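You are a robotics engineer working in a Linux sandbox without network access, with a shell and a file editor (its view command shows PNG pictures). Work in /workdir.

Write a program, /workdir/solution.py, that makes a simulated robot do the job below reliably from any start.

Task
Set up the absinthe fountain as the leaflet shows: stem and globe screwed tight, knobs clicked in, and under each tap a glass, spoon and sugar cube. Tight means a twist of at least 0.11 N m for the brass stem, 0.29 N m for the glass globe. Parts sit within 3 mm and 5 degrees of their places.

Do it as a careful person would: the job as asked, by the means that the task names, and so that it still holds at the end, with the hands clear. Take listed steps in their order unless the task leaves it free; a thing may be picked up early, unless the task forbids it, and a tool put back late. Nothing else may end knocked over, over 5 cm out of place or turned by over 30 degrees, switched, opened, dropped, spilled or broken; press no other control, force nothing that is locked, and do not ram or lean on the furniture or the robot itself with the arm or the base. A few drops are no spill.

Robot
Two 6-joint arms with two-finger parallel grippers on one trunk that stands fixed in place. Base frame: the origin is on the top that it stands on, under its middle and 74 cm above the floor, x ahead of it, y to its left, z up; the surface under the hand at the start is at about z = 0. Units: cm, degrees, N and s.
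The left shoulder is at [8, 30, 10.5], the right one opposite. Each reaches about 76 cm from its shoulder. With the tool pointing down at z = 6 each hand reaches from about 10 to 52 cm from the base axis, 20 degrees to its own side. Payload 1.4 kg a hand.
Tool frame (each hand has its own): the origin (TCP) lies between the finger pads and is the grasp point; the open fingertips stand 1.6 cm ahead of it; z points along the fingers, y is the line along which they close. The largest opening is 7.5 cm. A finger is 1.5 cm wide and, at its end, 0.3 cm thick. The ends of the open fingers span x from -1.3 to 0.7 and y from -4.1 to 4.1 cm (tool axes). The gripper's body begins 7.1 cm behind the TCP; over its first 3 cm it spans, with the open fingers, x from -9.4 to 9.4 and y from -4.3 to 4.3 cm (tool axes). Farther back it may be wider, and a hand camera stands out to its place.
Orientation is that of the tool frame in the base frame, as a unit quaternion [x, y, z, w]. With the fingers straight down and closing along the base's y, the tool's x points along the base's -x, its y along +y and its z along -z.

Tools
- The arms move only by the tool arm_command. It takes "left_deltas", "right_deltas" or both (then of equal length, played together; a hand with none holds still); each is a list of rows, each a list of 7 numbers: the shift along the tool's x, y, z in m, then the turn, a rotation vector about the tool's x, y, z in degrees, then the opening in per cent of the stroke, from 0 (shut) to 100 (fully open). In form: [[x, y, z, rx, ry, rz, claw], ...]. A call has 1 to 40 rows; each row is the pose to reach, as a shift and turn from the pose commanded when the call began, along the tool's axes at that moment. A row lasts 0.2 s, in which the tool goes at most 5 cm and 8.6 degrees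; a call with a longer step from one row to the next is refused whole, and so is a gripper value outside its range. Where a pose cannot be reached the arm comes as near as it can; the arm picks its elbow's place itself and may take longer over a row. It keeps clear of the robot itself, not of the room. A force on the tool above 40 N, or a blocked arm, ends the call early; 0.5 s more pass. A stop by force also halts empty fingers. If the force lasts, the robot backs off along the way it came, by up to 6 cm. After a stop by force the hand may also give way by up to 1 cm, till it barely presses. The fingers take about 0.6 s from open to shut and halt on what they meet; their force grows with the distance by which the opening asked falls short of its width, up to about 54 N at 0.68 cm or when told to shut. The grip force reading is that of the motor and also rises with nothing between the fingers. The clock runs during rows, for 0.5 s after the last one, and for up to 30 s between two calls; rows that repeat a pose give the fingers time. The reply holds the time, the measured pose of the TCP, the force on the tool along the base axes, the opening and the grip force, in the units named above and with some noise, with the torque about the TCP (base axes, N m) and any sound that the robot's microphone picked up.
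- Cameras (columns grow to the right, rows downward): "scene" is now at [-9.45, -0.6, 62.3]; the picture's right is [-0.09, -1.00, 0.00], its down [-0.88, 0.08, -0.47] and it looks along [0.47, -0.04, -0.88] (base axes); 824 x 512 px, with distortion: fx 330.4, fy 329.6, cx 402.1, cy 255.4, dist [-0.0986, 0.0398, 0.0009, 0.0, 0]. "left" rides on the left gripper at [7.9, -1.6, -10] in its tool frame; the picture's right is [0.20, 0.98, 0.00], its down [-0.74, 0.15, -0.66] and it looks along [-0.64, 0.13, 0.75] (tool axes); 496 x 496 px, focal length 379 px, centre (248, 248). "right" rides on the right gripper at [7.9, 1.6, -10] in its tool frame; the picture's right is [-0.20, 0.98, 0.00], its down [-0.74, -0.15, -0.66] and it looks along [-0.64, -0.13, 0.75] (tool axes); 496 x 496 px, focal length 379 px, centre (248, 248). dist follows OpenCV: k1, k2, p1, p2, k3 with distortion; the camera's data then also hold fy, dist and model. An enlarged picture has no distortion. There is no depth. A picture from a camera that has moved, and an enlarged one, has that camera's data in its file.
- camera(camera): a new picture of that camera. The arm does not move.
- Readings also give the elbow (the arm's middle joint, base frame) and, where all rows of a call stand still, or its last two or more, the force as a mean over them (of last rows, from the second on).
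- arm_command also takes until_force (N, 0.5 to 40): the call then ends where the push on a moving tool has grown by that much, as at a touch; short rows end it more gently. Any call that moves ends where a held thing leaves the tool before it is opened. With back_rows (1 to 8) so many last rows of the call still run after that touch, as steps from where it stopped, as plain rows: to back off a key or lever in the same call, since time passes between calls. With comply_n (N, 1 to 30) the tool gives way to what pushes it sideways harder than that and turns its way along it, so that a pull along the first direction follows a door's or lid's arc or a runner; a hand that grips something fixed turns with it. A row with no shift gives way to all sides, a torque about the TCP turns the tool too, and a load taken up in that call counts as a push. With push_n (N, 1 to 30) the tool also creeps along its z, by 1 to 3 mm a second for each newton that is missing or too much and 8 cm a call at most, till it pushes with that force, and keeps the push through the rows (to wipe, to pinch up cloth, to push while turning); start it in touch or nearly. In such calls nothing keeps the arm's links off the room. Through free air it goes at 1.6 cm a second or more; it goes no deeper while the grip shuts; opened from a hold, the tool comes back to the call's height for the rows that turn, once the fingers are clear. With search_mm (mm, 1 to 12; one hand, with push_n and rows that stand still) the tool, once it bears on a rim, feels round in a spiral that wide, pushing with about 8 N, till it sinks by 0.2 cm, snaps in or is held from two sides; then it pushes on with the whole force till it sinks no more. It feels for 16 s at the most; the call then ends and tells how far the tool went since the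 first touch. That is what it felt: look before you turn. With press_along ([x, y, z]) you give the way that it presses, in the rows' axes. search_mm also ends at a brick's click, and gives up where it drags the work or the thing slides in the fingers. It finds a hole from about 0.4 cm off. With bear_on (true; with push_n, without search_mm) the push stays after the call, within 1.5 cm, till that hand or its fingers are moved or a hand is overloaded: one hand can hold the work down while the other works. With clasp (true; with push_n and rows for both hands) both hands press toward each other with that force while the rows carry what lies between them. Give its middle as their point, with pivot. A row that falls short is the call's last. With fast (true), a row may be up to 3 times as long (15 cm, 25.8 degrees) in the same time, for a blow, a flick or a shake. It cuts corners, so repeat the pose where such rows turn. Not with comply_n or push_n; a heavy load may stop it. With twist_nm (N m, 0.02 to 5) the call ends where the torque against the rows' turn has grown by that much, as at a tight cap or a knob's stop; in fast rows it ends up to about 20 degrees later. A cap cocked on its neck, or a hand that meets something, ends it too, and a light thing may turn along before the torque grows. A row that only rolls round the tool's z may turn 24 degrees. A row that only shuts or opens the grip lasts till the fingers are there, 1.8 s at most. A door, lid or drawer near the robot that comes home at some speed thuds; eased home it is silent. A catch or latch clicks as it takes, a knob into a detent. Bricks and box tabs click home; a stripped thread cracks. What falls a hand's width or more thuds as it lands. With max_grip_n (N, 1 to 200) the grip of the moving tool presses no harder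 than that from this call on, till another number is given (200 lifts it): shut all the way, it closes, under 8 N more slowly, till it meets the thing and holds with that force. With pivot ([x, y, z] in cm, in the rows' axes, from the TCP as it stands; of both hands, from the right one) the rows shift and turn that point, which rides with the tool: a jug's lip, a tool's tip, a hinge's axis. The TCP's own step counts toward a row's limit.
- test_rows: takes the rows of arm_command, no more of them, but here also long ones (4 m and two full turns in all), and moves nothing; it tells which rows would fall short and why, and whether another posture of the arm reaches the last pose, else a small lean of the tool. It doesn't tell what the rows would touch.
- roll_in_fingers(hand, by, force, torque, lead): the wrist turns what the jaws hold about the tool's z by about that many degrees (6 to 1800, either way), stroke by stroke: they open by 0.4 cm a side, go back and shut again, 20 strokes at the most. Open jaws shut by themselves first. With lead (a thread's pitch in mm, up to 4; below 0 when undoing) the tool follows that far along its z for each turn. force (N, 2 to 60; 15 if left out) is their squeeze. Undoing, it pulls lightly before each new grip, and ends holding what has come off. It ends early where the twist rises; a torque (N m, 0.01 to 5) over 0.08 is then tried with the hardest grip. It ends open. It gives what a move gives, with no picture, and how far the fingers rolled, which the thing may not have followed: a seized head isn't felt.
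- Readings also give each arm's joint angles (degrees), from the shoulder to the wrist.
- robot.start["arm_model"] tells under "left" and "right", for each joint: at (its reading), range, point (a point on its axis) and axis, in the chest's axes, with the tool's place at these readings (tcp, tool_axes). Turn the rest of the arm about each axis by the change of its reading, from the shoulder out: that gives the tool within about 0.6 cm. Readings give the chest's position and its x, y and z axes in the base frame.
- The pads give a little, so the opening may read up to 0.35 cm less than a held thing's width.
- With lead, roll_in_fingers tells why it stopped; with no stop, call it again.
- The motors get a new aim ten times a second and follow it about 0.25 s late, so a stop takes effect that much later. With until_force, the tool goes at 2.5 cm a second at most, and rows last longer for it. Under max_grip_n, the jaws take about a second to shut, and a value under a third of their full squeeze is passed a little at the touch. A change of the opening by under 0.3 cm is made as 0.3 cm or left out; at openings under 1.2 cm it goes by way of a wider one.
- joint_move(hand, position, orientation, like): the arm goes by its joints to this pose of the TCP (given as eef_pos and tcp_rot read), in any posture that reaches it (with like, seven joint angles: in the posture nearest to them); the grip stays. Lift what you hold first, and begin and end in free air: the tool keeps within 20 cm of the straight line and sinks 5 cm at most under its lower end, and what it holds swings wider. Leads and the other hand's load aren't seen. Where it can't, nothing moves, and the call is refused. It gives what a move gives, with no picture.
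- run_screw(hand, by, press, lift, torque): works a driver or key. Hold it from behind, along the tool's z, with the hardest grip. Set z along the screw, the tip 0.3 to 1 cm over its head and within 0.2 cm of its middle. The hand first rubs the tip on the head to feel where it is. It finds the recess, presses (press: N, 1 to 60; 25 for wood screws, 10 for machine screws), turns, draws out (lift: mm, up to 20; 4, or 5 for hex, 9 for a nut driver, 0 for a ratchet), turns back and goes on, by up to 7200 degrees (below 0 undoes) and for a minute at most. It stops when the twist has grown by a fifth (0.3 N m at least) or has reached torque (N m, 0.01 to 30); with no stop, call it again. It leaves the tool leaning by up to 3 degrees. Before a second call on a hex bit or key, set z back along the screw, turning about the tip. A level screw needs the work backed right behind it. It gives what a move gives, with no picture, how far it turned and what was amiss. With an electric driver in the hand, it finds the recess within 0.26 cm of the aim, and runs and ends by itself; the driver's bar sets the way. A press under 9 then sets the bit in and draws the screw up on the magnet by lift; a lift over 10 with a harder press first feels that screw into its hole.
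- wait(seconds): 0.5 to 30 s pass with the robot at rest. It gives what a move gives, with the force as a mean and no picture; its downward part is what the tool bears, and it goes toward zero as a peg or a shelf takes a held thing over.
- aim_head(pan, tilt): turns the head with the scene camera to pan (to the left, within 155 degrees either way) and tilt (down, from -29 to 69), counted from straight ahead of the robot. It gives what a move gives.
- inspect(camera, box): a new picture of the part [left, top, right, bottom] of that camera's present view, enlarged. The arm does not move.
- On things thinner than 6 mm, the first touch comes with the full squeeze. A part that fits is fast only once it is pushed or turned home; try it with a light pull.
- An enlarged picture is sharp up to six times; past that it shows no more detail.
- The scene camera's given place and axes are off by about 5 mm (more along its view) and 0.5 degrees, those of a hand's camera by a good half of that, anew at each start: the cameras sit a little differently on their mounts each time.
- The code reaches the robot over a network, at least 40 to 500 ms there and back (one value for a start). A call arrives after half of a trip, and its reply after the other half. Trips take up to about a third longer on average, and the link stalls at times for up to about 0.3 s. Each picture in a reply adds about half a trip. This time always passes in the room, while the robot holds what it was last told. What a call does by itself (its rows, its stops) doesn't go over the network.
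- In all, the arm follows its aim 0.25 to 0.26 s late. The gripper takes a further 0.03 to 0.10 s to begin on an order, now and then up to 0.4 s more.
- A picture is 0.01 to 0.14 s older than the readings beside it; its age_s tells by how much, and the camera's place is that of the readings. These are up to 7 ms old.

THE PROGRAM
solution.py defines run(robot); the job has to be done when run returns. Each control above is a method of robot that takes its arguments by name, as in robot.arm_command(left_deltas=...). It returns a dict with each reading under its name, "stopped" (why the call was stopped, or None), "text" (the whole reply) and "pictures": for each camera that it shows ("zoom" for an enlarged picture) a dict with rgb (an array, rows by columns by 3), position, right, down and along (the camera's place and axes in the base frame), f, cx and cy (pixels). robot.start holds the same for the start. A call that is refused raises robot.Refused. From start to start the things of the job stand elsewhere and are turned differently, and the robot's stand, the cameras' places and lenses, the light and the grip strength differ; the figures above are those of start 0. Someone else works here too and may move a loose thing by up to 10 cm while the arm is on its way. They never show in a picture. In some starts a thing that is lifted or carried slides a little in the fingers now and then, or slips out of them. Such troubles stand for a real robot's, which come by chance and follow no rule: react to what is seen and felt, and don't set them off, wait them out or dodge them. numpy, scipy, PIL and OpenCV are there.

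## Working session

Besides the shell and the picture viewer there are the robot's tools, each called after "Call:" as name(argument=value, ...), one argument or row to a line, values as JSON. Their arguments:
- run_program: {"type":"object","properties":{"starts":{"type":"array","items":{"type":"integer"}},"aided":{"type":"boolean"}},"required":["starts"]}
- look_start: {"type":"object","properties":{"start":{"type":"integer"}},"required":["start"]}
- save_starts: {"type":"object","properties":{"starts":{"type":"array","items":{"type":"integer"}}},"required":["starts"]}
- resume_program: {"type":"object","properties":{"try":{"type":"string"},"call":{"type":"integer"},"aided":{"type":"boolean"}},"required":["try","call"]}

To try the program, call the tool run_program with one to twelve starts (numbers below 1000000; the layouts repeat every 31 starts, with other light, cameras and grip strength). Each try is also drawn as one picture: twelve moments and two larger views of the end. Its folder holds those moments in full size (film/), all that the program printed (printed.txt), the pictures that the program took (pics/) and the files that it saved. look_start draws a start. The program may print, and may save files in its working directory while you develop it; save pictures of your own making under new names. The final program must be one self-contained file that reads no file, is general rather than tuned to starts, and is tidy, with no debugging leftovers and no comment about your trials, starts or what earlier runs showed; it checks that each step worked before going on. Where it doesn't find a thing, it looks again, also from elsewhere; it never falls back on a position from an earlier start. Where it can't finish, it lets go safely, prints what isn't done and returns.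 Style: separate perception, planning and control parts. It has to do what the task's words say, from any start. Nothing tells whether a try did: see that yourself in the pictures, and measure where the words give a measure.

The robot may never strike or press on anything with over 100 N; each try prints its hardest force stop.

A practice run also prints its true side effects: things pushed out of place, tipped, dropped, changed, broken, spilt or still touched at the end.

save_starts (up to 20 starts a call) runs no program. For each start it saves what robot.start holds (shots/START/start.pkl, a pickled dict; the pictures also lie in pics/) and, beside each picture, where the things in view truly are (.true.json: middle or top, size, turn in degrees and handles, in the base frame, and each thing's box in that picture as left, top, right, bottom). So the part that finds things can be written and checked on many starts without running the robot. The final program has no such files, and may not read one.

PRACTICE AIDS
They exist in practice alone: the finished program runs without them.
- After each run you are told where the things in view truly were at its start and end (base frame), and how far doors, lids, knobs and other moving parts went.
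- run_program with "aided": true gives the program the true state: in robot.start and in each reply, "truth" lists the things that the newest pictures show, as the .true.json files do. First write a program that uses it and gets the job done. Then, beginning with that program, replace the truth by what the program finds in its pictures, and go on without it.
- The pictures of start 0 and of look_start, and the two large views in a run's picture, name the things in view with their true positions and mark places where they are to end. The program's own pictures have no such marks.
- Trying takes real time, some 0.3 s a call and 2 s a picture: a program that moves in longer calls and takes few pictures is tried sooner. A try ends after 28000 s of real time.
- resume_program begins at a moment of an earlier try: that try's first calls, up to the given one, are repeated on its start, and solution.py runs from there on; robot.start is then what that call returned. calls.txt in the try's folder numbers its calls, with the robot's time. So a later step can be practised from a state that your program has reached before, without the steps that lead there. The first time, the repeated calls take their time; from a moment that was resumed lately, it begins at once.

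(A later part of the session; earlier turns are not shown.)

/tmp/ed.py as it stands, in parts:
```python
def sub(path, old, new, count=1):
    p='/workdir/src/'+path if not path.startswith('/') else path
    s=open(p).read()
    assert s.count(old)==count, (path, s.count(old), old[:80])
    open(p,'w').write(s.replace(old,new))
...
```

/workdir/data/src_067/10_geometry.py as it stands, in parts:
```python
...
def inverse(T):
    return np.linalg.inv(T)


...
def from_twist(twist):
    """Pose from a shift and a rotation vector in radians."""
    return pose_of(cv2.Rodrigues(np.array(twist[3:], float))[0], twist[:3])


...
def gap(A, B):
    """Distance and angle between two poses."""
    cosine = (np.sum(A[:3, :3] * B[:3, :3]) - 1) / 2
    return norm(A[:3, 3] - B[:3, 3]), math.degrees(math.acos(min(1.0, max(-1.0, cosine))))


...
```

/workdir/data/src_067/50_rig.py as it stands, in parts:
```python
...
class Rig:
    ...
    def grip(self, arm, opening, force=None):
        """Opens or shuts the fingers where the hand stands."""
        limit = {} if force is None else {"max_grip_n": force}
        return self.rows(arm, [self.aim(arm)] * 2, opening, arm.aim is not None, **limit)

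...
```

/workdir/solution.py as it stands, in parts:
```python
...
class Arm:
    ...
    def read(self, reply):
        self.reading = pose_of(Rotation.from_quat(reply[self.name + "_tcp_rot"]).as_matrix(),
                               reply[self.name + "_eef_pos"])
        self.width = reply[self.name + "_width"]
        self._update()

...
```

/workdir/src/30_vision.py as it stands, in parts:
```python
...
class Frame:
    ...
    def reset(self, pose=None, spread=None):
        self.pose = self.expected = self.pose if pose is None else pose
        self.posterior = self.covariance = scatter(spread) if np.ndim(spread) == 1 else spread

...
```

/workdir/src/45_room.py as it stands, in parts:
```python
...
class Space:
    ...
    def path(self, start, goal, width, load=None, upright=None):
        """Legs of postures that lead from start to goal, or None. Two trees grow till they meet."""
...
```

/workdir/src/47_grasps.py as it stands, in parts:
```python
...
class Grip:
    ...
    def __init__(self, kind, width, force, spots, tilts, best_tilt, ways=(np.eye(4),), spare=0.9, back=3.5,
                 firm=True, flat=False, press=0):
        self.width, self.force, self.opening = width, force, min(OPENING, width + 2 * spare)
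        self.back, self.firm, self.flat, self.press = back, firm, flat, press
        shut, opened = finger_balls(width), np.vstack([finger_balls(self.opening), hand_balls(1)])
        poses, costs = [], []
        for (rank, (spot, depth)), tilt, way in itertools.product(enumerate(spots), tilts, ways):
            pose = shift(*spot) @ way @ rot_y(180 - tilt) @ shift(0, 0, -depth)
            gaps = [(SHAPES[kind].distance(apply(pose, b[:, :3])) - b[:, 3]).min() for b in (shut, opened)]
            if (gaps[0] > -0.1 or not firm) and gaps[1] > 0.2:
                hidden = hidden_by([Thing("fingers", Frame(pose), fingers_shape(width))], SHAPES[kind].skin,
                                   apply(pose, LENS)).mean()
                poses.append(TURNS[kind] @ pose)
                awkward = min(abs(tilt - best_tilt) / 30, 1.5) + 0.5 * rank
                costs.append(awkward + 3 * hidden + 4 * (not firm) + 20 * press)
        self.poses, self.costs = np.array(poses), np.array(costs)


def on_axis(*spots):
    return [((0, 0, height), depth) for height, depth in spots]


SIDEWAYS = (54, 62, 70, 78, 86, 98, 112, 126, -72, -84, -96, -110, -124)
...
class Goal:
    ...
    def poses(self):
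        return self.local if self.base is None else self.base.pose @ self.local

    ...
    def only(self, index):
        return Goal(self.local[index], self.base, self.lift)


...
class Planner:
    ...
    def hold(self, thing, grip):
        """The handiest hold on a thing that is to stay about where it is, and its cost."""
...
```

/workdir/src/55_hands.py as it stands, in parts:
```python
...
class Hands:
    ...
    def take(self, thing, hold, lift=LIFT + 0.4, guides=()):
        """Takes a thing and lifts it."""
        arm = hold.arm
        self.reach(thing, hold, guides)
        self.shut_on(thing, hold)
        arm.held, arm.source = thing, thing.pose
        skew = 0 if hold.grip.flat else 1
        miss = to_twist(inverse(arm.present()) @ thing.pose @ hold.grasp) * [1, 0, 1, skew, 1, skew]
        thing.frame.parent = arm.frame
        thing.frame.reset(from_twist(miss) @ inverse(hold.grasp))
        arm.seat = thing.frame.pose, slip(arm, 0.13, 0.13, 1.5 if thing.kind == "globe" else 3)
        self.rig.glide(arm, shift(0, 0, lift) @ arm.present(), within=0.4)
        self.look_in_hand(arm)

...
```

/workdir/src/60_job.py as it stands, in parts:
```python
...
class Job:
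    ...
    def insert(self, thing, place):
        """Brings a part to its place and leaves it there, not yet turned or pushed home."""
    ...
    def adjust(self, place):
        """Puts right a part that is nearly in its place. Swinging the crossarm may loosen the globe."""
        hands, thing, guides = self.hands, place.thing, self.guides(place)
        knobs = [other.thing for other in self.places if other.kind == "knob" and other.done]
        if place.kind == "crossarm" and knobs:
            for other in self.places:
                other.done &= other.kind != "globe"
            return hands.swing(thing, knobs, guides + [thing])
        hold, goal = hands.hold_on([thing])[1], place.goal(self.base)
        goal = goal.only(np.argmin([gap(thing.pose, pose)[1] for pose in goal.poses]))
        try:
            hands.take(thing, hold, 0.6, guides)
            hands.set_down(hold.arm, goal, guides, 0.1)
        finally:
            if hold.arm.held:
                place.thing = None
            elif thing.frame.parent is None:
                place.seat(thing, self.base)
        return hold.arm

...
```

```bash
cd /workdir; python - <<'E'
import sys; sys.path.insert(0,'exp')
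from ed import *
sub('src/47_grasps.py','''        self.poses, self.costs = np.array(poses), np.array(costs)

''','''        self.poses, self.costs = np.array(poses), np.array(costs)

    def unturned(self, grasp):
        """The first of the grasps that are like this one. Goals are laid out for it."""
        return self.poses[np.abs(self.poses - grasp).sum((2, 3)).min(1).argmin(), 0]

''')
sub('src/55_hands.py','''        thing.frame.reset(from_twist(miss) @ inverse(hold.grasp))''','''        thing.frame.reset(from_twist(miss) @ inverse(hold.grip.unturned(hold.grasp)))''')
sub('src/60_job.py','''        goal = goal.only(np.argmin([gap(thing.pose, pose)[1] for pose in goal.poses]))
        try:
            hands.take(thing, hold, 0.6, guides)
''','''        try:
            hands.take(thing, hold, 0.6, guides)
            goal = goal.only(np.argmin([gap(thing.pose, pose)[1] for pose in goal.poses]))
''')
E
sed -n 195,411p src/20_shapes.py; grep -n "def misfit" -A12 src/*.py
```

```text
    """Counter-clockwise outline from its right half, given from the bottom up."""
    return half + [(-x, y) for x, y in reversed(half)]


def rounded_box(x, y, z, radius):
    inner = box_corners(*[(a + radius, b - radius) for a, b in (x, y, z)])
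    return (inner[:, None] + radius * COMPASS).reshape(-1, 3)


SLAB_TOP, BOSS_TOP, STUD_TOP = 2.12, 4.0, 5.1  # heights on the base
RING_X = 9.8                                   # rings, from the base's middle
STEM_COLLAR, STEM_TOP = 12.25, 16.3
HUB_HEIGHT, SOCKET_X, SOCKET_TOP = 3.0, 7.5, 2.4
KNOB_PIN, KNOB_HEIGHT = 1.4, 3.6
GLASS_HEIGHT, GLOBE_HEIGHT, LID_PLUG = 10.05, 11.2, 0.7
SPOON_THICKNESS, CUBE_SIZE = 0.2, 1.6
REST_HEIGHT, DISH_FLOOR = 1.6, 0.4


def base_shape():
    top = SLAB_TOP
    shape = Shape(0.2).block(rounded_box((-14, 14), (-5.75, 5.75), (0.3, top), 0.2), "white")
    shape.lathe([(0, top), (3.58, top), (3.58, 2.4), (1.82, 3.18), (1.6, BOSS_TOP), (0, BOSS_TOP)], "brass")
    shape.lathe([(0.35, BOSS_TOP), (0.35, STUD_TOP), (0, STUD_TOP)], "brass")
    for x in (-RING_X, RING_X):
        shape.lathe([(2.9, top), (3.2, top), (3.2, 2.5), (2.9, 2.5), (2.9, top), (3.2, top)], "brass",
                    shift(x, 0, 0), filled=False)
    return shape


def stem_shape():
    return Shape().lathe([(0, 0), (1.58, 0), (1.49, 1.35), (0.89, 2.25), (1.22, 5.1), (1.21, 9.5),
                          (0.88, 11.05), (1.47, 11.77), (1.47, STEM_COLLAR), (0.58, STEM_COLLAR),
                          (0.58, 15.1), (0.36, 15.25), (0.36, STEM_TOP), (0, STEM_TOP)], "brass")


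def crossarm_shape():
    shape = Shape().lathe([(0, 0), (1.64, 0), (1.64, HUB_HEIGHT), (0.61, HUB_HEIGHT), (0.61, 2.5)], "brass")
    for turn in (rot_z(0), rot_z(180)):
        shape.lathe([(0, 0.2), (0.55, 0.2), (0.99, 0.6), (0.99, SOCKET_TOP), (0.46, SOCKET_TOP),
                     (0.46, 2)], "brass", turn @ shift(SOCKET_X, 0, 0))
        tube = turn @ shift(0, 0, 1.2) @ rot_y(90)
        shape.lathe([(0.48, 1.6), (0.48, SOCKET_X - 1)], "brass", tube, ends=False)
        shape.lathe([(0.28, SOCKET_X + 1), (0.28, 9.5)], "brass", tube, ends=False)
        shape.lathe([(0, 0.25), (0.28, 0.25), (0.28, 0.9)], "brass", turn @ shift(RING_X, 0, 0))
    return shape


def knob_shape():
    shape = Shape(0.06)
    shape.lathe([(0, 0), (0.28, 0), (0.38, 0.17), (0.38, KNOB_PIN), (0.78, KNOB_PIN), (0.78, 1.8),
                 (0.7, 1.8)], "brass")
    return shape.lathe([(0.7, 1.8), (0.87, 2.15), (0.86, 3.3), (0.65, 3.55), (0, KNOB_HEIGHT)], "green")


def glass_shape():
    return Shape().lathe([(0, 0), (2.48, 0), (2.48, 0.3), (0.76, 0.92), (0.72, 2.5), (1.18, 3.3),
                          (1.87, 4.1), (2.1, 5.5), (2.5, 7.8), (2.9, GLASS_HEIGHT),
                          (0, GLASS_HEIGHT)], "green")


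def globe_shape():
    shape = Shape().lathe([(0, 0), (2.1, 0), (1.84, 1.6), (1.5, 1.6)], "brass")
    shape.lathe([(1.84, 1.6), (3.1, 2.2), (3.9, 2.9), (4.34, 3.6), (4.77, 5.4), (4.71, 6.3), (4.16, 7.9),
                 (3.53, 8.53), (2.75, 9.07), (2.54, 9.35), (2.54, 9.7)], "clear")
    return shape.lathe([(2.5, 9.7), (2.66, 9.7), (2.66, GLOBE_HEIGHT), (0, GLOBE_HEIGHT)], "brass")


def lid_shape():
    return Shape(0.1).lathe([(0, 0), (2.22, 0), (2.22, LID_PLUG), (2.8, LID_PLUG), (2.8, 1.0),
                             (1.7, 1.7), (0.5, 2.1), (0.78, 2.55), (0.75, 3.5), (0.54, 3.8), (0, 3.8)],
                            "brass")


def spoon_shape():
    """The origin is under the middle of the slots; the tip points along y."""
    handle = [(0.3, -8.92), (0.54, -8.6), (0.4, -4.0)]
    blade = [(0.4, -4.0), (1.7, -3.1), (1.78, -2.7), (1.52, 2.4), (1.35, 2.8), (0.15, 4.17)]
    shape = Shape(0.1).plate(mirrored(handle + blade[1:]), 0, SPOON_THICKNESS, "steel")
    for x, y in itertools.product((-0.9, 0, 0.9), (-1.8, -0.1, 1.6)):
        slot = [(x - 0.13, y - 0.6), (x - 0.13, y + 0.6), (x + 0.13, y + 0.6), (x + 0.13, y - 0.6)]
        shape.plate(slot, SPOON_THICKNESS - 0.01, SPOON_THICKNESS, "none")
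    for half in (handle, blade):
        shape.solid([(x, y, z) for x, y in mirrored(half) for z in (0, SPOON_THICKNESS)])
    return shape


def cube_shape():
    return Shape(0.08).block(box_corners((-0.78, 0.78), (-0.78, 0.78), (0.02, 1.58)), "sugar")


def rest_shape():
    shape = Shape(0.15).block(box_corners((-3.4, 3.4), (-0.5, 0.5), (0, 0.8)), "wood")
    for x in (-3.9, 3.9):
        shape.block(box_corners((x - 0.5, x + 0.5), (-4.8, 4.8), (0, REST_HEIGHT)), "wood")
    return shape


def dish_shape():
    half = [(4.3, -3.35), (4.75, -3.2), (4.95, -2.7), (4.95, 2.7), (4.75, 3.2), (4.3, 3.35)]
    shape = Shape(0.15).plate(mirrored(half), 0.1, 0.7, "dark")
    shape.solid([(x, y, z) for x, y in mirrored(half) for z in (0.1, DISH_FLOOR)])
    for side in (1, -1):
        shape.solid(box_corners((-4.3, 4.3), (2.9 * side, 3.35 * side), (0.1, 0.7)))
        shape.solid(box_corners((4.5 * side, 4.95 * side), (-2.7, 2.7), (0.1, 0.7)))
    return shape


def leaflet_shape():
    """The board faces toward -x; the origin is under the middle of its lower edge."""
    shape = Shape(0.5).block([(x, y, z) for x, z in ((0, 0.2), (0.2, 0.1), (12.4, 26.5), (12.6, 26.4))
                              for y in (-21, 21)], "white")
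    return shape.solid([(x, y, z) for x, z in ((1, 0), (19.3, 0), (13, 26)) for y in (-20.8, 20.8)])


def pick_block_shape():
    """Only its top stands out from the table."""
    shape = Shape(0.25).plate(mirrored([(10, -2.25), (10, 2.25)]), 2.5, 2.6, "wood")
    return shape.solid(box_corners((-10, 10), (-2.25, 2.25), (2.5, 2.6)))


SHAPES = {"base": base_shape(), "stem": stem_shape(), "crossarm": crossarm_shape(),
          "knob": knob_shape(), "glass": glass_shape(), "globe": globe_shape(), "lid": lid_shape(),
          "spoon": spoon_shape(), "cube": cube_shape(), "rest": rest_shape(), "dish": dish_shape(),
          "block": Shape(0.15).block(box_corners((-5, 5), (-1.8, 1.8), (0, 2)), "wood"),
          "stand": Shape(0.3).block(box_corners((-13.5, 13.5), (-3.5, 3.5), (0, 3.2)), "dark"),
          "leaflet": leaflet_shape(), "pick block": pick_block_shape()}

# What is kept clear of round things that are larger than their outlines.
BULK = {"pick block": Shape().solid(box_corners((-10.3, 10.3), (-2.5, 2.5), (0, 2.6)))
        .solid(box_corners((-9, 9), (-1.2, 1.2), (2.6, 13.2)))}

PARTS = {"stem": 1, "glass": 2, "spoon": 2, "cube": 2, "crossarm": 1, "knob": 2, "globe": 1, "lid": 1}

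# The turns about its axis that leave each thing looking the same; round things go by ten degrees.
TURNS = {kind: rot_z(np.arange(0, 360, {"stem": 10, "glass": 10, "knob": 10, "globe": 10, "lid": 10, "cube": 90,
                                        "spoon": 360, "leaflet": 360}.get(kind, 180))) for kind in SHAPES}


def resting_poses(shape, leans):
    """Poses in which a shape lies on the table, on the faces of its hull nearest to these leans."""
    planes, poses = ConvexHull(shape.corners).equations, []
    for degrees in leans:
        down = -rot_y(degrees)[2, :3]
        down = planes[(planes[:, :3] @ down).argmax(), :3]
        pose = rot_y(math.degrees(math.atan2(math.hypot(*down[:2]), -down[2])))
        middle = apply(pose, shape.bounds.mean(0))
        poses.append(shift(-middle[0], -middle[1], -apply(pose, shape.corners)[:, 2].min()) @ pose)
    return poses


# How each thing may lie on the table; the first way is the usual one.
RESTS = {kind: [np.eye(4)] for kind in SHAPES} | {kind: resting_poses(SHAPES[kind], leans) for kind, leans in {
    "stem": (90, 0), "knob": (90,), "glass": (0, 90), "globe": (0, 60, 85, 120)}.items()}
ON_REST = shift(0, 0, REST_HEIGHT)
RESTS["spoon"].insert(0, ON_REST)

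# The heights at which things lie on other things.
FLOORS = {"base": SLAB_TOP, "dish": DISH_FLOOR}

# How a spoon can lie on other things with its handle free.
PERCHES = {"glass": rot_z(range(0, 360, 20)) @ shift(0, 0, GLASS_HEIGHT),
           "rest": [rot_z(yaw) @ shift(x, 1, 0) @ ON_REST for yaw in (90, 270) for x in (-2.9, 0, 2.9)]}

# Cross sections of a finger in the tool frame: z, the two limits of x, and the two limits of y
# counted from the gripping face.
FINGER = np.array([[-6.5, 0.78, -9.4, 0.6, 2.7], [-5, 0.78, -6.7, 0.42, 2.3], [-3, 0.79, -4.41, 0.19, 1.47],
                   [-1.5, 0.8, -3.08, 0.1, 0.8], [0, 0.76, -1.72, 0.01, 0.53], [1, 0.76, -0.85, 0, 0.34],
                   [1.6, 0.7, -0.35, 0.01, 0.28]])
OPENING = 7.5


@functools.cache
def fingers_shape(width):
    shape = Shape(0.1)
    for side in (1, -1):
        shape.loft([[(x, side * (width / 2 + y), z) for x, y in ((a, c), (a, d), (b, d), (b, c))][::side]
                    for z, a, b, c, d in FINGER[1:]], "dark")
    return shape


@functools.cache
def finger_balls(width):
    """Balls (x, y, z, radius) that fill both fingers."""
    balls = []
    for z in (1.45, 1.0, 0.5, -0.1, -0.9, -1.8, -2.9, -4.1, -5.2, -6.3):
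        front, back, inner, outer = (np.interp(z, FINGER[:, 0], FINGER[:, i]) for i in range(1, 5))
        radius = (outer - inner) / 2
        for x in np.linspace(front - radius, back + radius, int((front - back) / (3.2 * radius)) + 1):
            balls += [(x, side * (width / 2 + inner + radius), z, radius) for side in (1, -1)]
    return np.array(balls)


def hand_balls(side):
    """Balls that fill the gripper's body, its motor and its camera."""
    body = [(x, y, -7.8, 1.8) for x in (-8.2, -5.6, -3, -0.4) for y in (-4, -1.4, 1.4, 4)]
    motor = [(-4.4, 0, z, 3.6) for z in (-11.5, -14.5, -17.5, -20)] + [(-8.3, 0, -10.2, 2)]
    stalk = [(x, -0.15 * side * (x + 2), -12.3, 1.1) for x in (0.5, 2.8, 5.1)]
    return np.array(body + motor + stalk + [(8.7, -1.75 * side, -11.3, 2.5)])


PALM = Shape().solid(box_corners((-9.4, 0.9), (-5, 5), (-9, -6.2))).solid(rod((-4.4, 0, -9), (-4.4, 0, -20), 3.2))


def lens_mount_shape(side):
    shape = Shape().solid(rod((-1.6, 0, -12.5), (7, -1.5 * side, -12), 0.7))
    return shape.solid(rod((8.7, -1.75 * side, -13.2), (8.7, -1.75 * side, -9.8), 2))


# The links of an arm as rods in their own frames: link, one end, the other end, radius.
LINKS = [(1, (0, 0, 0), (0, 0, 26.4), 4.1), (2, (-6, 0, 3), (-6, 0, 24.5), 3.9),
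         (2, (0, -1.7, 0), (0, 1.7, 0), 4.4), (2, (-6, -1.7, 1.5), (-6, 1.7, 1.5), 4.2),
         (3, (0, 0, 0), (0, 0, 7.4), 4.3), (3, (-4.5, 0, 6.6), (-8, 0, 7), 4.1)]
# The robot keeps its hands out of this space round an arm's foot.
GUARD = (Shape().solid(rounded_box((-7, 5), (-11.2, 11.2), (-13, -3.5), 1))
         .solid(rod((0, 0, -5), (0, 0, 5), 6, sides=16)))
PEDESTAL = Shape().solid(rod((0, 0, -10.5), (0, 0, 4), 5.5))
src/35_search.py:132:def misfit(kind, pose, goal):
src/35_search.py-133-    """Distance and angle between two poses of a thing, leaving out turns that change nothing."""
src/35_search.py-134-    middle = SHAPES[kind].bounds.mean(0)
src/35_search.py-135-    if len(TURNS[kind]) > 4:
src/35_search.py-136-        angle = lean(inverse(goal) @ pose)
src/35_search.py-137-    else:
src/35_search.py-138-        angle = min(gap(pose, goal @ turn)[1] for turn in TURNS[kind])
src/35_search.py-139-    return norm(apply(pose, middle) - apply(goal, middle)), angle
src/35_search.py-140-
src/35_search.py-141-
src/35_search.py-142-def alike(kind, pose, other, distance, angle):
src/35_search.py-143-    apart, turned = misfit(kind, pose, other)
src/35_search.py-144-    return apart < distance and turned < angleTraceback (most recent call last):
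  File "<stdin>", line 3, in <module>
  File "/workdir/exp/ed.py", line 3, in sub
    s=open(p).read()
      ~~~~^^^
FileNotFoundError: [Errno 2] No such file or directory: '/workdir/src/src/47_grasps.py'
```

```bash
cd /workdir; python - <<'E'
import sys; sys.path.insert(0,'exp')
from ed import *
sub('47_grasps.py','''        self.poses, self.costs = np.array(poses), np.array(costs)

''','''        self.poses, self.costs = np.array(poses), np.array(costs)

    def unturned(self, grasp):
        """The first of the grasps that are like this one. Goals are laid out for it."""
        return self.poses[np.abs(self.poses - grasp).sum((2, 3)).min(1).argmin(), 0]

''')
sub('55_hands.py','''        thing.frame.reset(from_twist(miss) @ inverse(hold.grasp))''','''        thing.frame.reset(from_twist(miss) @ inverse(hold.grip.unturned(hold.grasp)))''')
sub('60_job.py','''        goal = goal.only(np.argmin([gap(thing.pose, pose)[1] for pose in goal.poses]))
        try:
            hands.take(thing, hold, 0.6, guides)
''','''        try:
            hands.take(thing, hold, 0.6, guides)
            goal = goal.only(np.argmin([gap(thing.pose, pose)[1] for pose in goal.poses]))
''')
E
grep -n "unturned" src/*.py; sed -n 40,46p src/47_grasps.py; python build.py exp/hj.py; python -c "import ast;ast.parse(open('solution.py').read())"; cp -r src data/src_069; free -m
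```

```text
src/47_grasps.py:38:    def unturned(self, grasp):
src/55_hands.py:213:        thing.frame.reset(from_twist(miss) @ inverse(hold.grip.unturned(hold.grasp)))
        return self.poses[np.abs(self.poses - grasp).sum((2, 3)).min(1).argmin(), 0]


def on_axis(*spots):
    return [((0, 0, height), depth) for height, depth in spots]


               total        used        free      shared  buff/cache   available
Mem:            3984         416        3246          13         597        3568
Swap:              0           0           0
```

Call:
run_program(
  starts=[117,118,119,120,121,122,123,137,138,147],
)

```text
start 117: the program ran to its end; ended at 1761 s after 861 calls; force stops 0; side effects: none; picture: runs/069_start117/film.png
truly, at the start (base frame, cm): marble base middle [31.5, 22.0, 2.6], turned -90.0 degrees; brass crossarm middle [41.8, -20.8, 1.5], turned -17.0 degrees; brass lid middle [19.4, 30.4, 1.9], turned 107.0 degrees; absinthe glass middle [37.9, 63.9, 5.0], turned -94.0 degrees; slotted spoon middle [42.4, 15.2, 1.7], turned 5.0 degrees; sugar cube middle [42.6, 33.0, 1.2], turned -88.0 degrees; absinthe glass middle [15.6, 52.4, 5.0], turned -78.0 degrees; slotted spoon middle [48.2, 15.6, 1.7], turned 5.0 degrees; sugar cube middle [43.1, 28.6, 1.2], turned -78.0 degrees; brass stem middle [16.8, -3.8, 1.5], turned 154.0 degrees; green tap knob middle [55.0, -6.7, 0.9], turned 174.0 degrees; green tap knob middle [13.9, 15.5, 0.9], turned -122.0 degrees; glass globe middle [37.8, 44.6, 5.6], turned -14.0 degrees; sugar dish middle [42.9, 30.8, 0.4], turned -83.0 degrees; spoon rest middle [45.2, 16.7, 0.8], turned -85.0 degrees; fountain leaflet middle [63.5, 20.1, 13.3], turned -86.0 degrees
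truly, at the end (base frame, cm): marble base middle [31.4, 21.9, 2.6], turned -90.0 degrees; brass crossarm middle [31.5, 22.0, 17.7], turned 90.0 degrees; brass lid middle [31.5, 21.9, 31.5], turned 87.0 degrees; absinthe glass middle [31.6, 12.3, 7.1], turned 158.0 degrees; slotted spoon middle [29.1, 12.1, 12.3], turned -90.0 degrees; sugar cube middle [31.4, 12.2, 13.2], turned 91.0 degrees; absinthe glass middle [31.4, 31.8, 7.1], turned -155.0 degrees; slotted spoon middle [29.0, 31.6, 12.3], turned -89.0 degrees; sugar cube middle [31.3, 31.6, 13.2], turned 1.0 degrees; brass stem middle [31.4, 21.9, 12.2], turned -109.0 degrees; green tap knob middle [31.5, 14.5, 19.0], turned -84.0 degrees; green tap knob middle [31.5, 29.5, 19.0], turned 144.0 degrees; glass globe middle [31.4, 21.9, 24.8], turned -59.0 degrees
stem@162 glass@218 glass@252 [300] examine glass
[307]   -> True [0.12 0.14] None
[308] examine spoon
[314]   -> True [0.2  0.44] None
spoon@314 spoon@344 Setback: the cube is not where it was
[349]   ^ at fill>insert>bring>take>reach
[349] look again ['cube']
[380] still missing []
cube@412 cube@444 crossarm@487 knob@584 knob@667 globe@789 lid@859 The fountain is set up.

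END calls 861 real 1985s cpu 320s sim None

start 118: the program ran to its end; ended at 1787 s after 898 calls; force stops 0; side effects: none; picture: runs/069_start118/film.png
truly, at the start (base frame, cm): marble base middle [22.8, 9.9, 2.6], turned -11.0 degrees; brass crossarm middle [23.7, -14.1, 1.5], turned -94.0 degrees; brass lid middle [46.4, 28.9, 1.9], turned 74.0 degrees; absinthe glass middle [31.3, 24.3, 5.0], turned 76.0 degrees; slotted spoon middle [34.6, -10.2, 1.7], turned 20.0 degrees; sugar cube middle [46.9, 14.3, 1.2], turned -100.0 degrees; absinthe glass middle [33.3, 43.8, 5.0], turned 85.0 degrees; slotted spoon middle [40.1, -8.3, 1.7], turned 20.0 degrees; sugar cube middle [46.5, 9.9, 1.2], turned -90.0 degrees; brass stem middle [33.9, -36.5, 1.5], turned -128.0 degrees; green tap knob middle [48.0, -1.3, 0.9], turned -89.0 degrees; green tap knob middle [17.1, -10.6, 0.9], turned 126.0 degrees; glass globe middle [20.2, 41.1, 5.6], turned -83.0 degrees; small wooden block middle [40.5, -21.5, 1.0], turned 0.0 degrees; sugar dish middle [46.7, 12.1, 0.4], turned -95.0 degrees; spoon rest middle [36.9, -8.0, 0.8], turned -70.0 degrees
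truly, at the end (base frame, cm): marble base middle [22.8, 9.9, 2.6], turned -11.0 degrees; brass crossarm middle [22.9, 10.0, 17.7], turned -11.0 degrees; brass lid middle [22.9, 10.0, 31.5], turned 28.0 degrees; absinthe glass middle [13.3, 11.7, 7.1], turned -5.0 degrees; slotted spoon middle [32.9, 10.5, 12.3], turned 169.0 degrees; absinthe glass middle [32.5, 8.1, 7.1], turned 5.0 degrees; slotted spoon middle [13.7, 14.1, 12.3], turned 169.0 degrees; sugar cube middle [13.1, 11.8, 13.2], turned -101.0 degrees; brass stem middle [22.8, 9.9, 12.2], turned -110.0 degrees; green tap knob middle [15.5, 11.4, 19.0], turned -106.0 degrees; glass globe middle [22.8, 9.9, 24.8], turned 95.0 degrees
stem@180 glass@225 [263] examine glass
[269]   -> True [0.08 0.07] None
glass@271 Setback: a straight move is out of reach
[304]   ^ at fill>insert>lower>glide>line
spoon@361 spoon@405 cube@435 Setback: the cube could not be lined up
[491]   ^ at fill>insert>line_up
cube@507 crossarm@559 knob@617 [683] examine crossarm
[689]   -> False [0.08 1.39] None
knob@689 crossarm@711 [844] examine stem
[850]   -> True [0.04 0.01] None
[850] examine glass
[856]   -> True [0.06 0.16] None
[856] examine spoon
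[862]   -> True [0.1  0.36] None
globe@862 lid@896 The fountain is set up.

END calls 898 real 1928s cpu 281s sim None

start 119: the program ran to its end; ended at 1539 s after 793 calls; force stops 0; side effects: none; picture: runs/069_start119/film.png
truly, at the start (base frame, cm): marble base middle [16.3, 1.3, 2.6], turned -105.0 degrees; brass crossarm middle [43.8, -49.2, 1.5], turned 37.0 degrees; brass lid middle [40.3, 27.0, 1.9], turned -112.0 degrees; absinthe glass middle [15.3, 23.1, 5.0], turned -24.0 degrees; slotted spoon middle [36.8, -19.2, 1.7], turned 5.0 degrees; sugar cube middle [42.0, -1.3, 1.2], turned -108.0 degrees; absinthe glass middle [27.4, 25.1, 5.0], turned 100.0 degrees; slotted spoon middle [42.6, -18.7, 1.7], turned 5.0 degrees; sugar cube middle [41.0, -5.6, 1.2], turned -98.0 degrees; brass stem middle [29.3, -35.5, 1.5], turned 80.0 degrees; green tap knob middle [18.9, -17.4, 0.9], turned -79.0 degrees; green tap knob middle [13.6, -22.5, 0.9], turned -167.0 degrees; glass globe middle [37.4, 12.9, 5.6], turned 107.0 degrees; small wooden block middle [40.5, -31.5, 1.0], turned 0.0 degrees; spoon rest middle [39.6, -17.6, 0.8], turned -85.0 degrees; pick block middle [33.5, 51.0, 1.3], turned 0.0 degrees
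truly, at the end (base frame, cm): marble base middle [16.4, 1.2, 2.6], turned -105.0 degrees; brass crossarm middle [16.3, 1.2, 17.7], turned -105.0 degrees; brass lid middle [16.4, 1.2, 31.5], turned 174.0 degrees; absinthe glass middle [13.7, -8.2, 7.1], turned -29.0 degrees; slotted spoon middle [21.2, 10.0, 12.3], turned 75.0 degrees; sugar cube middle [18.8, 10.6, 13.2], turned -105.0 degrees; absinthe glass middle [18.8, 10.6, 7.1], turned -6.0 degrees; slotted spoon middle [16.1, -8.9, 12.3], turned 75.0 degrees; sugar cube middle [13.8, -8.2, 13.2], turned -105.0 degrees; brass stem middle [16.4, 1.2, 12.2], turned -105.0 degrees; green tap knob middle [18.3, 8.4, 19.0], turned -65.0 degrees; green tap knob middle [14.4, -6.1, 19.0], turned 61.0 degrees; glass globe middle [16.4, 1.2, 24.8], turned 89.0 degrees
stem@187 glass@225 glass@270 spoon@299 spoon@331 cube@364 cube@395 crossarm@435 knob@534 [599] examine crossarm
[606]   -> False [0.07 1.02] None
knob@606 crossarm@622 [748] examine stem
[755]   -> True [0.04 0.22] None
globe@755 lid@791 The fountain is set up.

END calls 793 real 1699s cpu 260s sim None

start 120: the program ran to its end; ended at 1762 s after 842 calls; force stops 0; side effects: none; picture: runs/069_start120/film.png
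truly, at the start (base frame, cm): marble base middle [24.2, 0.9, 2.6], turned 165.0 degrees; brass crossarm middle [33.3, -41.4, 1.5], turned -168.0 degrees; brass lid middle [22.9, 28.3, 1.9], turned -168.0 degrees; absinthe glass middle [23.8, 19.1, 5.0], turned 64.0 degrees; slotted spoon middle [43.7, -10.3, 1.7], turned -3.0 degrees; sugar cube middle [46.5, 5.3, 1.2], turned -99.0 degrees; absinthe glass middle [29.1, 40.2, 5.0], turned 45.0 degrees; slotted spoon middle [49.4, -10.6, 1.7], turned -3.0 degrees; sugar cube middle [46.2, 0.9, 1.2], turned -89.0 degrees; brass stem middle [26.7, -18.3, 1.5], turned -81.0 degrees; green tap knob middle [49.7, -21.5, 0.9], turned -12.0 degrees; green tap knob middle [5.9, -11.6, 0.9], turned -86.0 degrees; glass globe middle [44.6, 18.6, 5.6], turned -113.0 degrees; small wooden block middle [40.5, -26.5, 1.0], turned 0.0 degrees; spoon rest middle [46.6, -9.2, 0.8], turned -93.0 degrees; cocktail pick middle [33.5, 56.0, 6.9], turned 90.0 degrees
truly, at the end (base frame, cm): marble base middle [24.3, 0.9, 2.6], turned 165.0 degrees; brass crossarm middle [24.3, 0.8, 17.7], turned -16.0 degrees; brass lid middle [24.4, 0.8, 31.5], turned -164.0 degrees; absinthe glass middle [33.7, -1.7, 7.1], turned 74.0 degrees; slotted spoon middle [32.9, -4.0, 12.3], turned -15.0 degrees; sugar cube middle [14.7, 3.5, 13.2], turned -105.0 degrees; absinthe glass middle [14.8, 3.4, 7.1], turned -21.0 degrees; slotted spoon middle [14.1, 1.2, 12.3], turned -15.0 degrees; sugar cube middle [33.5, -1.7, 13.2], turned -106.0 degrees; brass stem middle [24.3, 0.9, 12.2], turned -112.0 degrees; green tap knob middle [31.5, -1.3, 19.0], turned -95.0 degrees; green tap knob middle [17.1, 2.9, 19.0], turned -98.0 degrees; glass globe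 middle [24.3, 0.9, 24.8], turned -130.0 degrees
stem@174 glass@225 Setback: the glass is not where it was
[248]   ^ at fill>insert>bring>take>shut_on
[250] look again ['glass']
[260] still missing []
glass@301 spoon@333 spoon@367 cube@397 cube@441 [493] examine glass
[499]   -> True [0.02 0.2 ] None
crossarm@499 knob@565 knob@631 [761] examine stem
[768]   -> True [0.1  0.33] None
[768] examine glass
[775]   -> True [0.04 0.23] None
[775] examine globe
[781]   -> True [0.12 0.28] None
globe@781 [815] examine glass
[821]   -> True [0.02 0.2 ] None
[821] examine globe
[827]   -> True [0.18 0.41] None
lid@827 [829] examine glass
[835]   -> True [0.03 0.2 ] None
[835] examine globe
[841]   -> True [0.19 0.5 ] None
The fountain is set up.

END calls 842 real 1905s cpu 313s sim 1761.6

start 121: the program ran to its end; ended at 1523 s after 745 calls; force stops 0; side effects: none; picture: runs/069_start121/film.png
truly, at the start (base frame, cm): marble base middle [32.0, -7.6, 2.6], turned -88.0 degrees; brass crossarm middle [28.0, -42.8, 1.5], turned -96.0 degrees; brass lid middle [53.0, 27.3, 1.9], turned -85.0 degrees; absinthe glass middle [29.4, 15.7, 5.0], turned -109.0 degrees; slotted spoon middle [42.8, -18.4, 1.7], turned -3.0 degrees; sugar cube middle [45.5, 2.9, 1.2], turned -115.0 degrees; absinthe glass middle [10.5, 1.0, 5.0], turned -95.0 degrees; slotted spoon middle [48.6, -18.7, 1.7], turned -3.0 degrees; sugar cube middle [44.0, -1.2, 1.2], turned -105.0 degrees; brass stem middle [12.1, -10.2, 1.5], turned 155.0 degrees; green tap knob middle [54.2, -36.9, 0.9], turned -94.0 degrees; green tap knob middle [31.3, -29.2, 0.9], turned -92.0 degrees; glass globe middle [23.0, 36.2, 5.6], turned -68.0 degrees; small wooden block middle [40.5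, -31.5, 1.0], turned 0.0 degrees; spoon rest middle [45.8, -17.2, 0.8], turned -93.0 degrees; pick block middle [33.5, 51.0, 1.3], turned 0.0 degrees
truly, at the end (base frame, cm): marble base middle [32.0, -7.6, 2.6], turned -89.0 degrees; brass crossarm middle [32.0, -7.6, 17.7], turned -88.0 degrees; brass lid middle [32.1, -7.6, 31.5], turned -141.0 degrees; absinthe glass middle [31.8, 2.2, 7.1], turned -146.0 degrees; slotted spoon middle [29.9, -17.5, 12.3], turned -89.0 degrees; sugar cube middle [32.3, -17.3, 13.2], turned -179.0 degrees; absinthe glass middle [32.3, -17.2, 7.1], turned -176.0 degrees; slotted spoon middle [29.4, 2.1, 12.3], turned -89.0 degrees; sugar cube middle [31.7, 2.2, 13.2], turned -89.0 degrees; brass stem middle [32.0, -7.6, 12.2], turned 62.0 degrees; green tap knob middle [32.2, -15.1, 19.0], turned -118.0 degrees; green tap knob middle [31.7, -0.1, 19.0], turned -137.0 degrees; glass globe middle [32.0, -7.6, 24.8], turned -132.0 degrees
stem@165 glass@214 [245] examine glass
[251]   -> False [0.22 0.15] None
Setback: the glass is not quite in its place
[251]   ^ at fill
glass@290 spoon@317 spoon@348 cube@381 cube@413 [459] examine cube
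[466]   -> True [0.14 0.21] None
crossarm@466 knob@532 knob@592 globe@714 lid@743 The fountain is set up.

END calls 745 real 1491s cpu 224s sim None

start 122: the program ran to its end; ended at 1640 s after 892 calls; force stops 0; side effects: none; picture: runs/069_start122/film.png
truly, at the start (base frame, cm): marble base middle [22.0, -16.5, 2.6], turned 109.0 degrees; brass crossarm middle [34.1, -50.1, 1.5], turned 68.0 degrees; brass lid middle [25.8, 22.9, 1.9], turned -41.0 degrees; absinthe glass middle [11.6, 5.0, 5.0], turned -13.0 degrees; slotted spoon middle [43.1, -18.4, 1.7], turned 0.0 degrees; sugar cube middle [36.3, 10.2, 1.2], turned -105.0 degrees; absinthe glass middle [25.0, 33.1, 5.0], turned -130.0 degrees; slotted spoon middle [48.9, -18.4, 1.7], turned 0.0 degrees; sugar cube middle [35.5, 5.8, 1.2], turned -95.0 degrees; brass stem middle [51.0, -29.1, 1.5], turned -29.0 degrees; green tap knob middle [37.5, 0.3, 0.9], turned 4.0 degrees; green tap knob middle [47.4, -40.4, 0.9], turned -15.0 degrees; glass globe middle [47.8, 20.4, 5.6], turned -91.0 degrees; small wooden block middle [40.5, -31.5, 1.0], turned 0.0 degrees; spoon rest middle [46.0, -17.1, 0.8], turned -90.0 degrees; pick block middle [33.5, 51.0, 1.3], turned 0.0 degrees
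truly, at the end (base frame, cm): marble base middle [25.9, -23.6, 2.6], turned 109.0 degrees; brass crossarm middle [25.9, -23.7, 17.7], turned 109.0 degrees; brass lid middle [25.9, -23.6, 31.5], turned -144.0 degrees; absinthe glass middle [29.1, -32.9, 7.1], turned -105.0 degrees; slotted spoon middle [25.0, -13.6, 12.3], turned 109.0 degrees; sugar cube middle [29.0, -32.9, 13.2], turned -161.0 degrees; absinthe glass middle [22.7, -14.4, 7.1], turned -160.0 degrees; slotted spoon middle [31.3, -32.2, 12.3], turned 109.0 degrees; sugar cube middle [22.7, -14.4, 13.2], turned -162.0 degrees; brass stem middle [25.9, -23.6, 12.2], turned 114.0 degrees; green tap knob middle [23.4, -16.6, 19.0], turned 112.0 degrees; green tap knob middle [28.4, -30.7, 19.0], turned 180.0 degrees; glass globe middle [25.9, -23.6, 24.8], turned -179.0 degrees
Setback: the base is not where it was
[51]   ^ at fill>insert>bring>bring_out>calibrate
stem@255 glass@276 stem@300 glass@333 glass@371 spoon@405 spoon@440 cube@477 cube@519 crossarm@559 knob@611 [701] examine crossarm
[708]   -> False [0.04 1.29] None
knob@708 crossarm@730 globe@849 [884] examine stem
[890]   -> True [0.03 0.01] None
lid@890 The fountain is set up.

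END calls 892 real 1884s cpu 320s sim None

start 123: the program ran to its end; ended at 1471 s after 790 calls; force stops 0; side effects: none; picture: runs/069_start123/film.png
truly, at the start (base frame, cm): marble base middle [31.2, -6.2, 2.6], turned -84.0 degrees; brass crossarm middle [46.1, -43.2, 1.5], turned 140.0 degrees; brass lid middle [30.9, 26.3, 1.9], turned -134.0 degrees; absinthe glass middle [13.8, 0.5, 5.0], turned 12.0 degrees; slotted spoon middle [42.6, -16.9, 1.7], turned -4.0 degrees; sugar cube middle [46.6, 4.2, 1.2], turned -91.0 degrees; absinthe glass middle [28.1, 36.5, 5.0], turned -139.0 degrees; slotted spoon middle [48.4, -17.3, 1.7], turned -4.0 degrees; sugar cube middle [47.0, -0.2, 1.2], turned -81.0 degrees; brass stem middle [22.5, -27.8, 1.5], turned 172.0 degrees; green tap knob middle [23.3, -35.8, 0.9], turned -165.0 degrees; green tap knob middle [20.4, -10.8, 0.9], turned -163.0 degrees; glass globe middle [15.0, 15.9, 5.6], turned -102.0 degrees; small wooden block middle [40.5, -31.5, 1.0], turned 0.0 degrees; spoon rest middle [45.5, -15.8, 0.8], turned -94.0 degrees; pick block middle [33.5, 51.0, 1.3], turned 0.0 degrees
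truly, at the end (base frame, cm): marble base middle [31.1, -6.3, 2.6], turned -84.0 degrees; brass crossarm middle [31.1, -6.3, 17.7], turned -84.0 degrees; brass lid middle [31.1, -6.2, 31.5], turned -158.0 degrees; absinthe glass middle [32.1, -16.0, 7.1], turned -52.0 degrees; slotted spoon middle [29.8, -16.3, 12.3], turned -85.0 degrees; sugar cube middle [30.3, 3.6, 13.2], turned -85.0 degrees; absinthe glass middle [30.2, 3.5, 7.1], turned 122.0 degrees; slotted spoon middle [27.9, 3.1, 12.3], turned -84.0 degrees; sugar cube middle [32.2, -16.0, 13.2], turned -175.0 degrees; brass stem middle [31.1, -6.3, 12.2], turned -157.0 degrees; green tap knob middle [30.4, 1.2, 19.0], turned -157.0 degrees; green tap knob middle [31.9, -13.7, 19.0], turned -145.0 degrees; glass globe middle [31.1, -6.3, 24.8], turned -167.0 degrees
stem@196 glass@269 glass@306 spoon@343 spoon@383 [416] examine cube
[422]   -> True [0.19 0.62] None
cube@424 cube@455 crossarm@498 knob@549 knob@615 Setback: the globe is not where it was
[663]   ^ at fill>screw>reach>confirm
[663] examine globe
[669]   -> False [0.36 0.05] None
globe@752 lid@788 The fountain is set up.

END calls 790 real 1603s cpu 239s sim None

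start 137: the program ran to its end; ended at 1968 s after 1032 calls; force stops 0; side effects: none; picture: runs/069_start137/film.png
truly, at the start (base frame, cm): marble base middle [18.7, 21.2, 2.6], turned -92.0 degrees; brass crossarm middle [40.4, -21.2, 1.5], turned 78.0 degrees; brass lid middle [55.6, 51.7, 1.9], turned -41.0 degrees; absinthe glass middle [34.5, 41.1, 5.0], turned 32.0 degrees; slotted spoon middle [42.1, 12.9, 1.7], turned -2.0 degrees; sugar cube middle [38.7, 29.5, 1.2], turned -79.0 degrees; absinthe glass middle [18.8, 46.7, 5.0], turned 114.0 degrees; slotted spoon middle [47.9, 12.7, 1.7], turned -2.0 degrees; sugar cube middle [39.9, 25.2, 1.2], turned -69.0 degrees; brass stem middle [29.9, -2.7, 1.5], turned 102.0 degrees; green tap knob middle [11.7, 3.5, 0.9], turned -78.0 degrees; green tap knob middle [30.3, 27.7, 0.9], turned 154.0 degrees; glass globe middle [24.8, 59.6, 5.6], turned -114.0 degrees; sugar dish middle [39.3, 27.4, 0.4], turned -74.0 degrees; spoon rest middle [45.1, 14.1, 0.8], turned -92.0 degrees; fountain leaflet middle [63.8, 24.1, 13.3], turned -92.0 degrees
truly, at the end (base frame, cm): marble base middle [20.1, 24.5, 2.6], turned -89.0 degrees; brass crossarm middle [20.1, 24.5, 17.7], turned 90.0 degrees; brass lid middle [20.0, 24.4, 31.5], turned -7.0 degrees; absinthe glass middle [20.3, 14.7, 7.1], turned 14.0 degrees; slotted spoon middle [22.3, 34.2, 12.3], turned 91.0 degrees; sugar cube middle [19.9, 34.1, 13.2], turned -89.0 degrees; absinthe glass middle [19.9, 34.3, 7.1], turned 95.0 degrees; slotted spoon middle [22.6, 14.7, 12.3], turned 91.0 degrees; sugar cube middle [20.2, 14.6, 13.2], turned 1.0 degrees; brass stem middle [20.1, 24.5, 12.2], turned -68.0 degrees; green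 tap knob middle [20.0, 32.0, 19.0], turned -82.0 degrees; green tap knob middle [20.1, 17.0, 19.0], turned -99.0 degrees; glass globe middle [20.1, 24.5, 24.8], turned 110.0 degrees
Setback: the base is not where it was
[79]   ^ at fill>insert>line_up>look_in_hand>confirm
stem@221 glass@239 stem@267 glass@335 glass@366 spoon@428 spoon@465 cube@496 cube@532 crossarm@585 [704] examine crossarm
[711]   -> False [0.07 5.78] None
knob@711 crossarm@736 knob@801 globe@962 lid@1030 The fountain is set up.

END calls 1032 real 2219s cpu 389s sim None

start 138: the program ran to its end; ended at 1717 s after 938 calls; force stops 0; side effects: none; picture: runs/069_start138/film.png
truly, at the start (base frame, cm): marble base middle [33.5, 4.1, 2.6], turned -91.0 degrees; brass crossarm middle [34.0, -27.8, 1.5], turned 174.0 degrees; brass lid middle [14.8, 14.4, 1.9], turned -39.0 degrees; absinthe glass middle [30.0, 24.5, 5.0], turned 116.0 degrees; slotted spoon middle [44.2, -6.2, 1.7], turned 3.0 degrees; sugar cube middle [47.9, 14.8, 1.2], turned -94.0 degrees; slotted spoon middle [50.0, -5.9, 1.7], turned 3.0 degrees; sugar cube middle [48.0, 10.4, 1.2], turned -84.0 degrees; brass stem middle [14.2, 0.2, 1.5], turned -109.0 degrees; green tap knob middle [53.9, -23.2, 0.9], turned 47.0 degrees; glass globe middle [40.6, 26.7, 5.6], turned 85.0 degrees; small wooden block middle [40.5, -21.5, 1.0], turned 0.0 degrees; sugar dish middle [48.0, 12.6, 0.4], turned -89.0 degrees; spoon rest middle [47.0, -4.7, 0.8], turned -87.0 degrees; cocktail pick middle [33.5, 61.0, 6.9], turned 90.0 degrees; pick block middle [33.5, 61.0, 1.3], turned 0.0 degrees
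truly, at the end (base frame, cm): marble base middle [33.5, 4.1, 2.6], turned -91.0 degrees; brass crossarm middle [33.5, 4.1, 17.7], turned -90.0 degrees; brass lid middle [33.5, 4.2, 31.5], turned -77.0 degrees; absinthe glass middle [33.3, -5.6, 7.1], turned 55.0 degrees; slotted spoon middle [31.2, 13.9, 12.3], turned -91.0 degrees; sugar cube middle [33.3, -5.7, 13.2], turned -91.0 degrees; absinthe glass middle [33.7, 13.8, 7.1], turned -102.0 degrees; slotted spoon middle [30.9, -5.6, 12.3], turned -91.0 degrees; sugar cube middle [33.7, 13.9, 13.2], turned -90.0 degrees; brass stem middle [33.5, 4.1, 12.2], turned 128.0 degrees; green tap knob middle [33.5, -3.4, 19.0], turned -137.0 degrees; green tap knob middle [33.6, 11.6, 19.0], turned -104.0 degrees; glass globe middle [33.5, 4.1, 24.8], turned 26.0 degrees
[42] look again ['knob']
[113] still missing []
stem@223 glass@265 glass@301 [332] examine spoon
[338]   -> False [0.24 0.13] None
Setback: the spoon is not quite in its place
[338]   ^ at fill
[373] examine spoon
[379]   -> False [0.48 0.27] None
[379] examine spoon
[386]   -> False [0.25 0.14] None
Setback: the spoon is not quite in its place
[386]   ^ at fill
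[412] examine spoon
[419]   -> False [0.27 0.23] None
[420] examine spoon
[426]   -> False [0.27 0.2 ] None
spoon@426 spoon@450 cube@485 cube@522 crossarm@574 knob@640 [751] examine crossarm
[758]   -> False [0.06 4.  ] None
knob@758 crossarm@782 globe@907 lid@936 The fountain is set up.

END calls 938 real 1956s cpu 316s sim None

start 147: the program ran to its end; ended at 1474 s after 787 calls; force stops 0; side effects: none; picture: runs/069_start147/film.png
truly, at the start (base frame, cm): marble base middle [26.9, -19.6, 2.6], turned -75.0 degrees; brass lid middle [40.2, 19.2, 1.9], turned -41.0 degrees; absinthe glass middle [23.2, 3.2, 5.0], turned -101.0 degrees; slotted spoon middle [42.8, -27.4, 1.7], turned 4.0 degrees; sugar cube middle [44.3, -10.4, 1.2], turned -85.0 degrees; absinthe glass middle [19.0, 20.5, 5.0], turned -69.0 degrees; slotted spoon middle [48.6, -27.0, 1.7], turned 4.0 degrees; sugar cube middle [45.1, -14.7, 1.2], turned -75.0 degrees; brass stem middle [50.0, -44.4, 1.5], turned 75.0 degrees; green tap knob middle [20.5, -58.7, 0.9], turned 152.0 degrees; green tap knob middle [31.1, -41.8, 0.9], turned 83.0 degrees; glass globe middle [34.3, 3.5, 5.6], turned 72.0 degrees; spoon rest middle [45.6, -25.9, 0.8], turned -86.0 degrees; cocktail pick middle [37.5, 41.0, 6.9], turned 90.0 degrees; cocktail pick middle [41.5, 41.0, 6.9], turned 90.0 degrees; cocktail pick middle [33.5, 41.0, 6.9], turned 90.0 degrees
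truly, at the end (base frame, cm): marble base middle [26.9, -19.5, 2.6], turned -75.0 degrees; brass crossarm middle [26.9, -19.5, 17.7], turned 106.0 degrees; brass lid middle [26.9, -19.5, 31.5], turned -30.0 degrees; absinthe glass middle [29.5, -29.0, 7.1], turned -149.0 degrees; slotted spoon middle [31.8, -28.4, 12.3], turned 105.0 degrees; sugar cube middle [29.4, -28.9, 13.2], turned -165.0 degrees; absinthe glass middle [24.5, -10.0, 7.1], turned -128.0 degrees; slotted spoon middle [26.8, -9.4, 12.3], turned 105.0 degrees; sugar cube middle [24.4, -9.9, 13.2], turned -75.0 degrees; brass stem middle [26.9, -19.5, 12.2], turned -105.0 degrees; green tap knob middle [24.9, -12.2, 19.0], turned -114.0 degrees; green tap knob middle [29.0, -26.7, 19.0], turned -121.0 degrees; glass globe middle [26.9, -19.5, 24.8], turned 17.0 degrees
stem@178 glass@213 glass@254 spoon@287 spoon@318 cube@353 cube@396 crossarm@437 knob@515 knob@598 globe@735 lid@785 The fountain is set up.

END calls 787 real 1709s cpu 262s sim None
```

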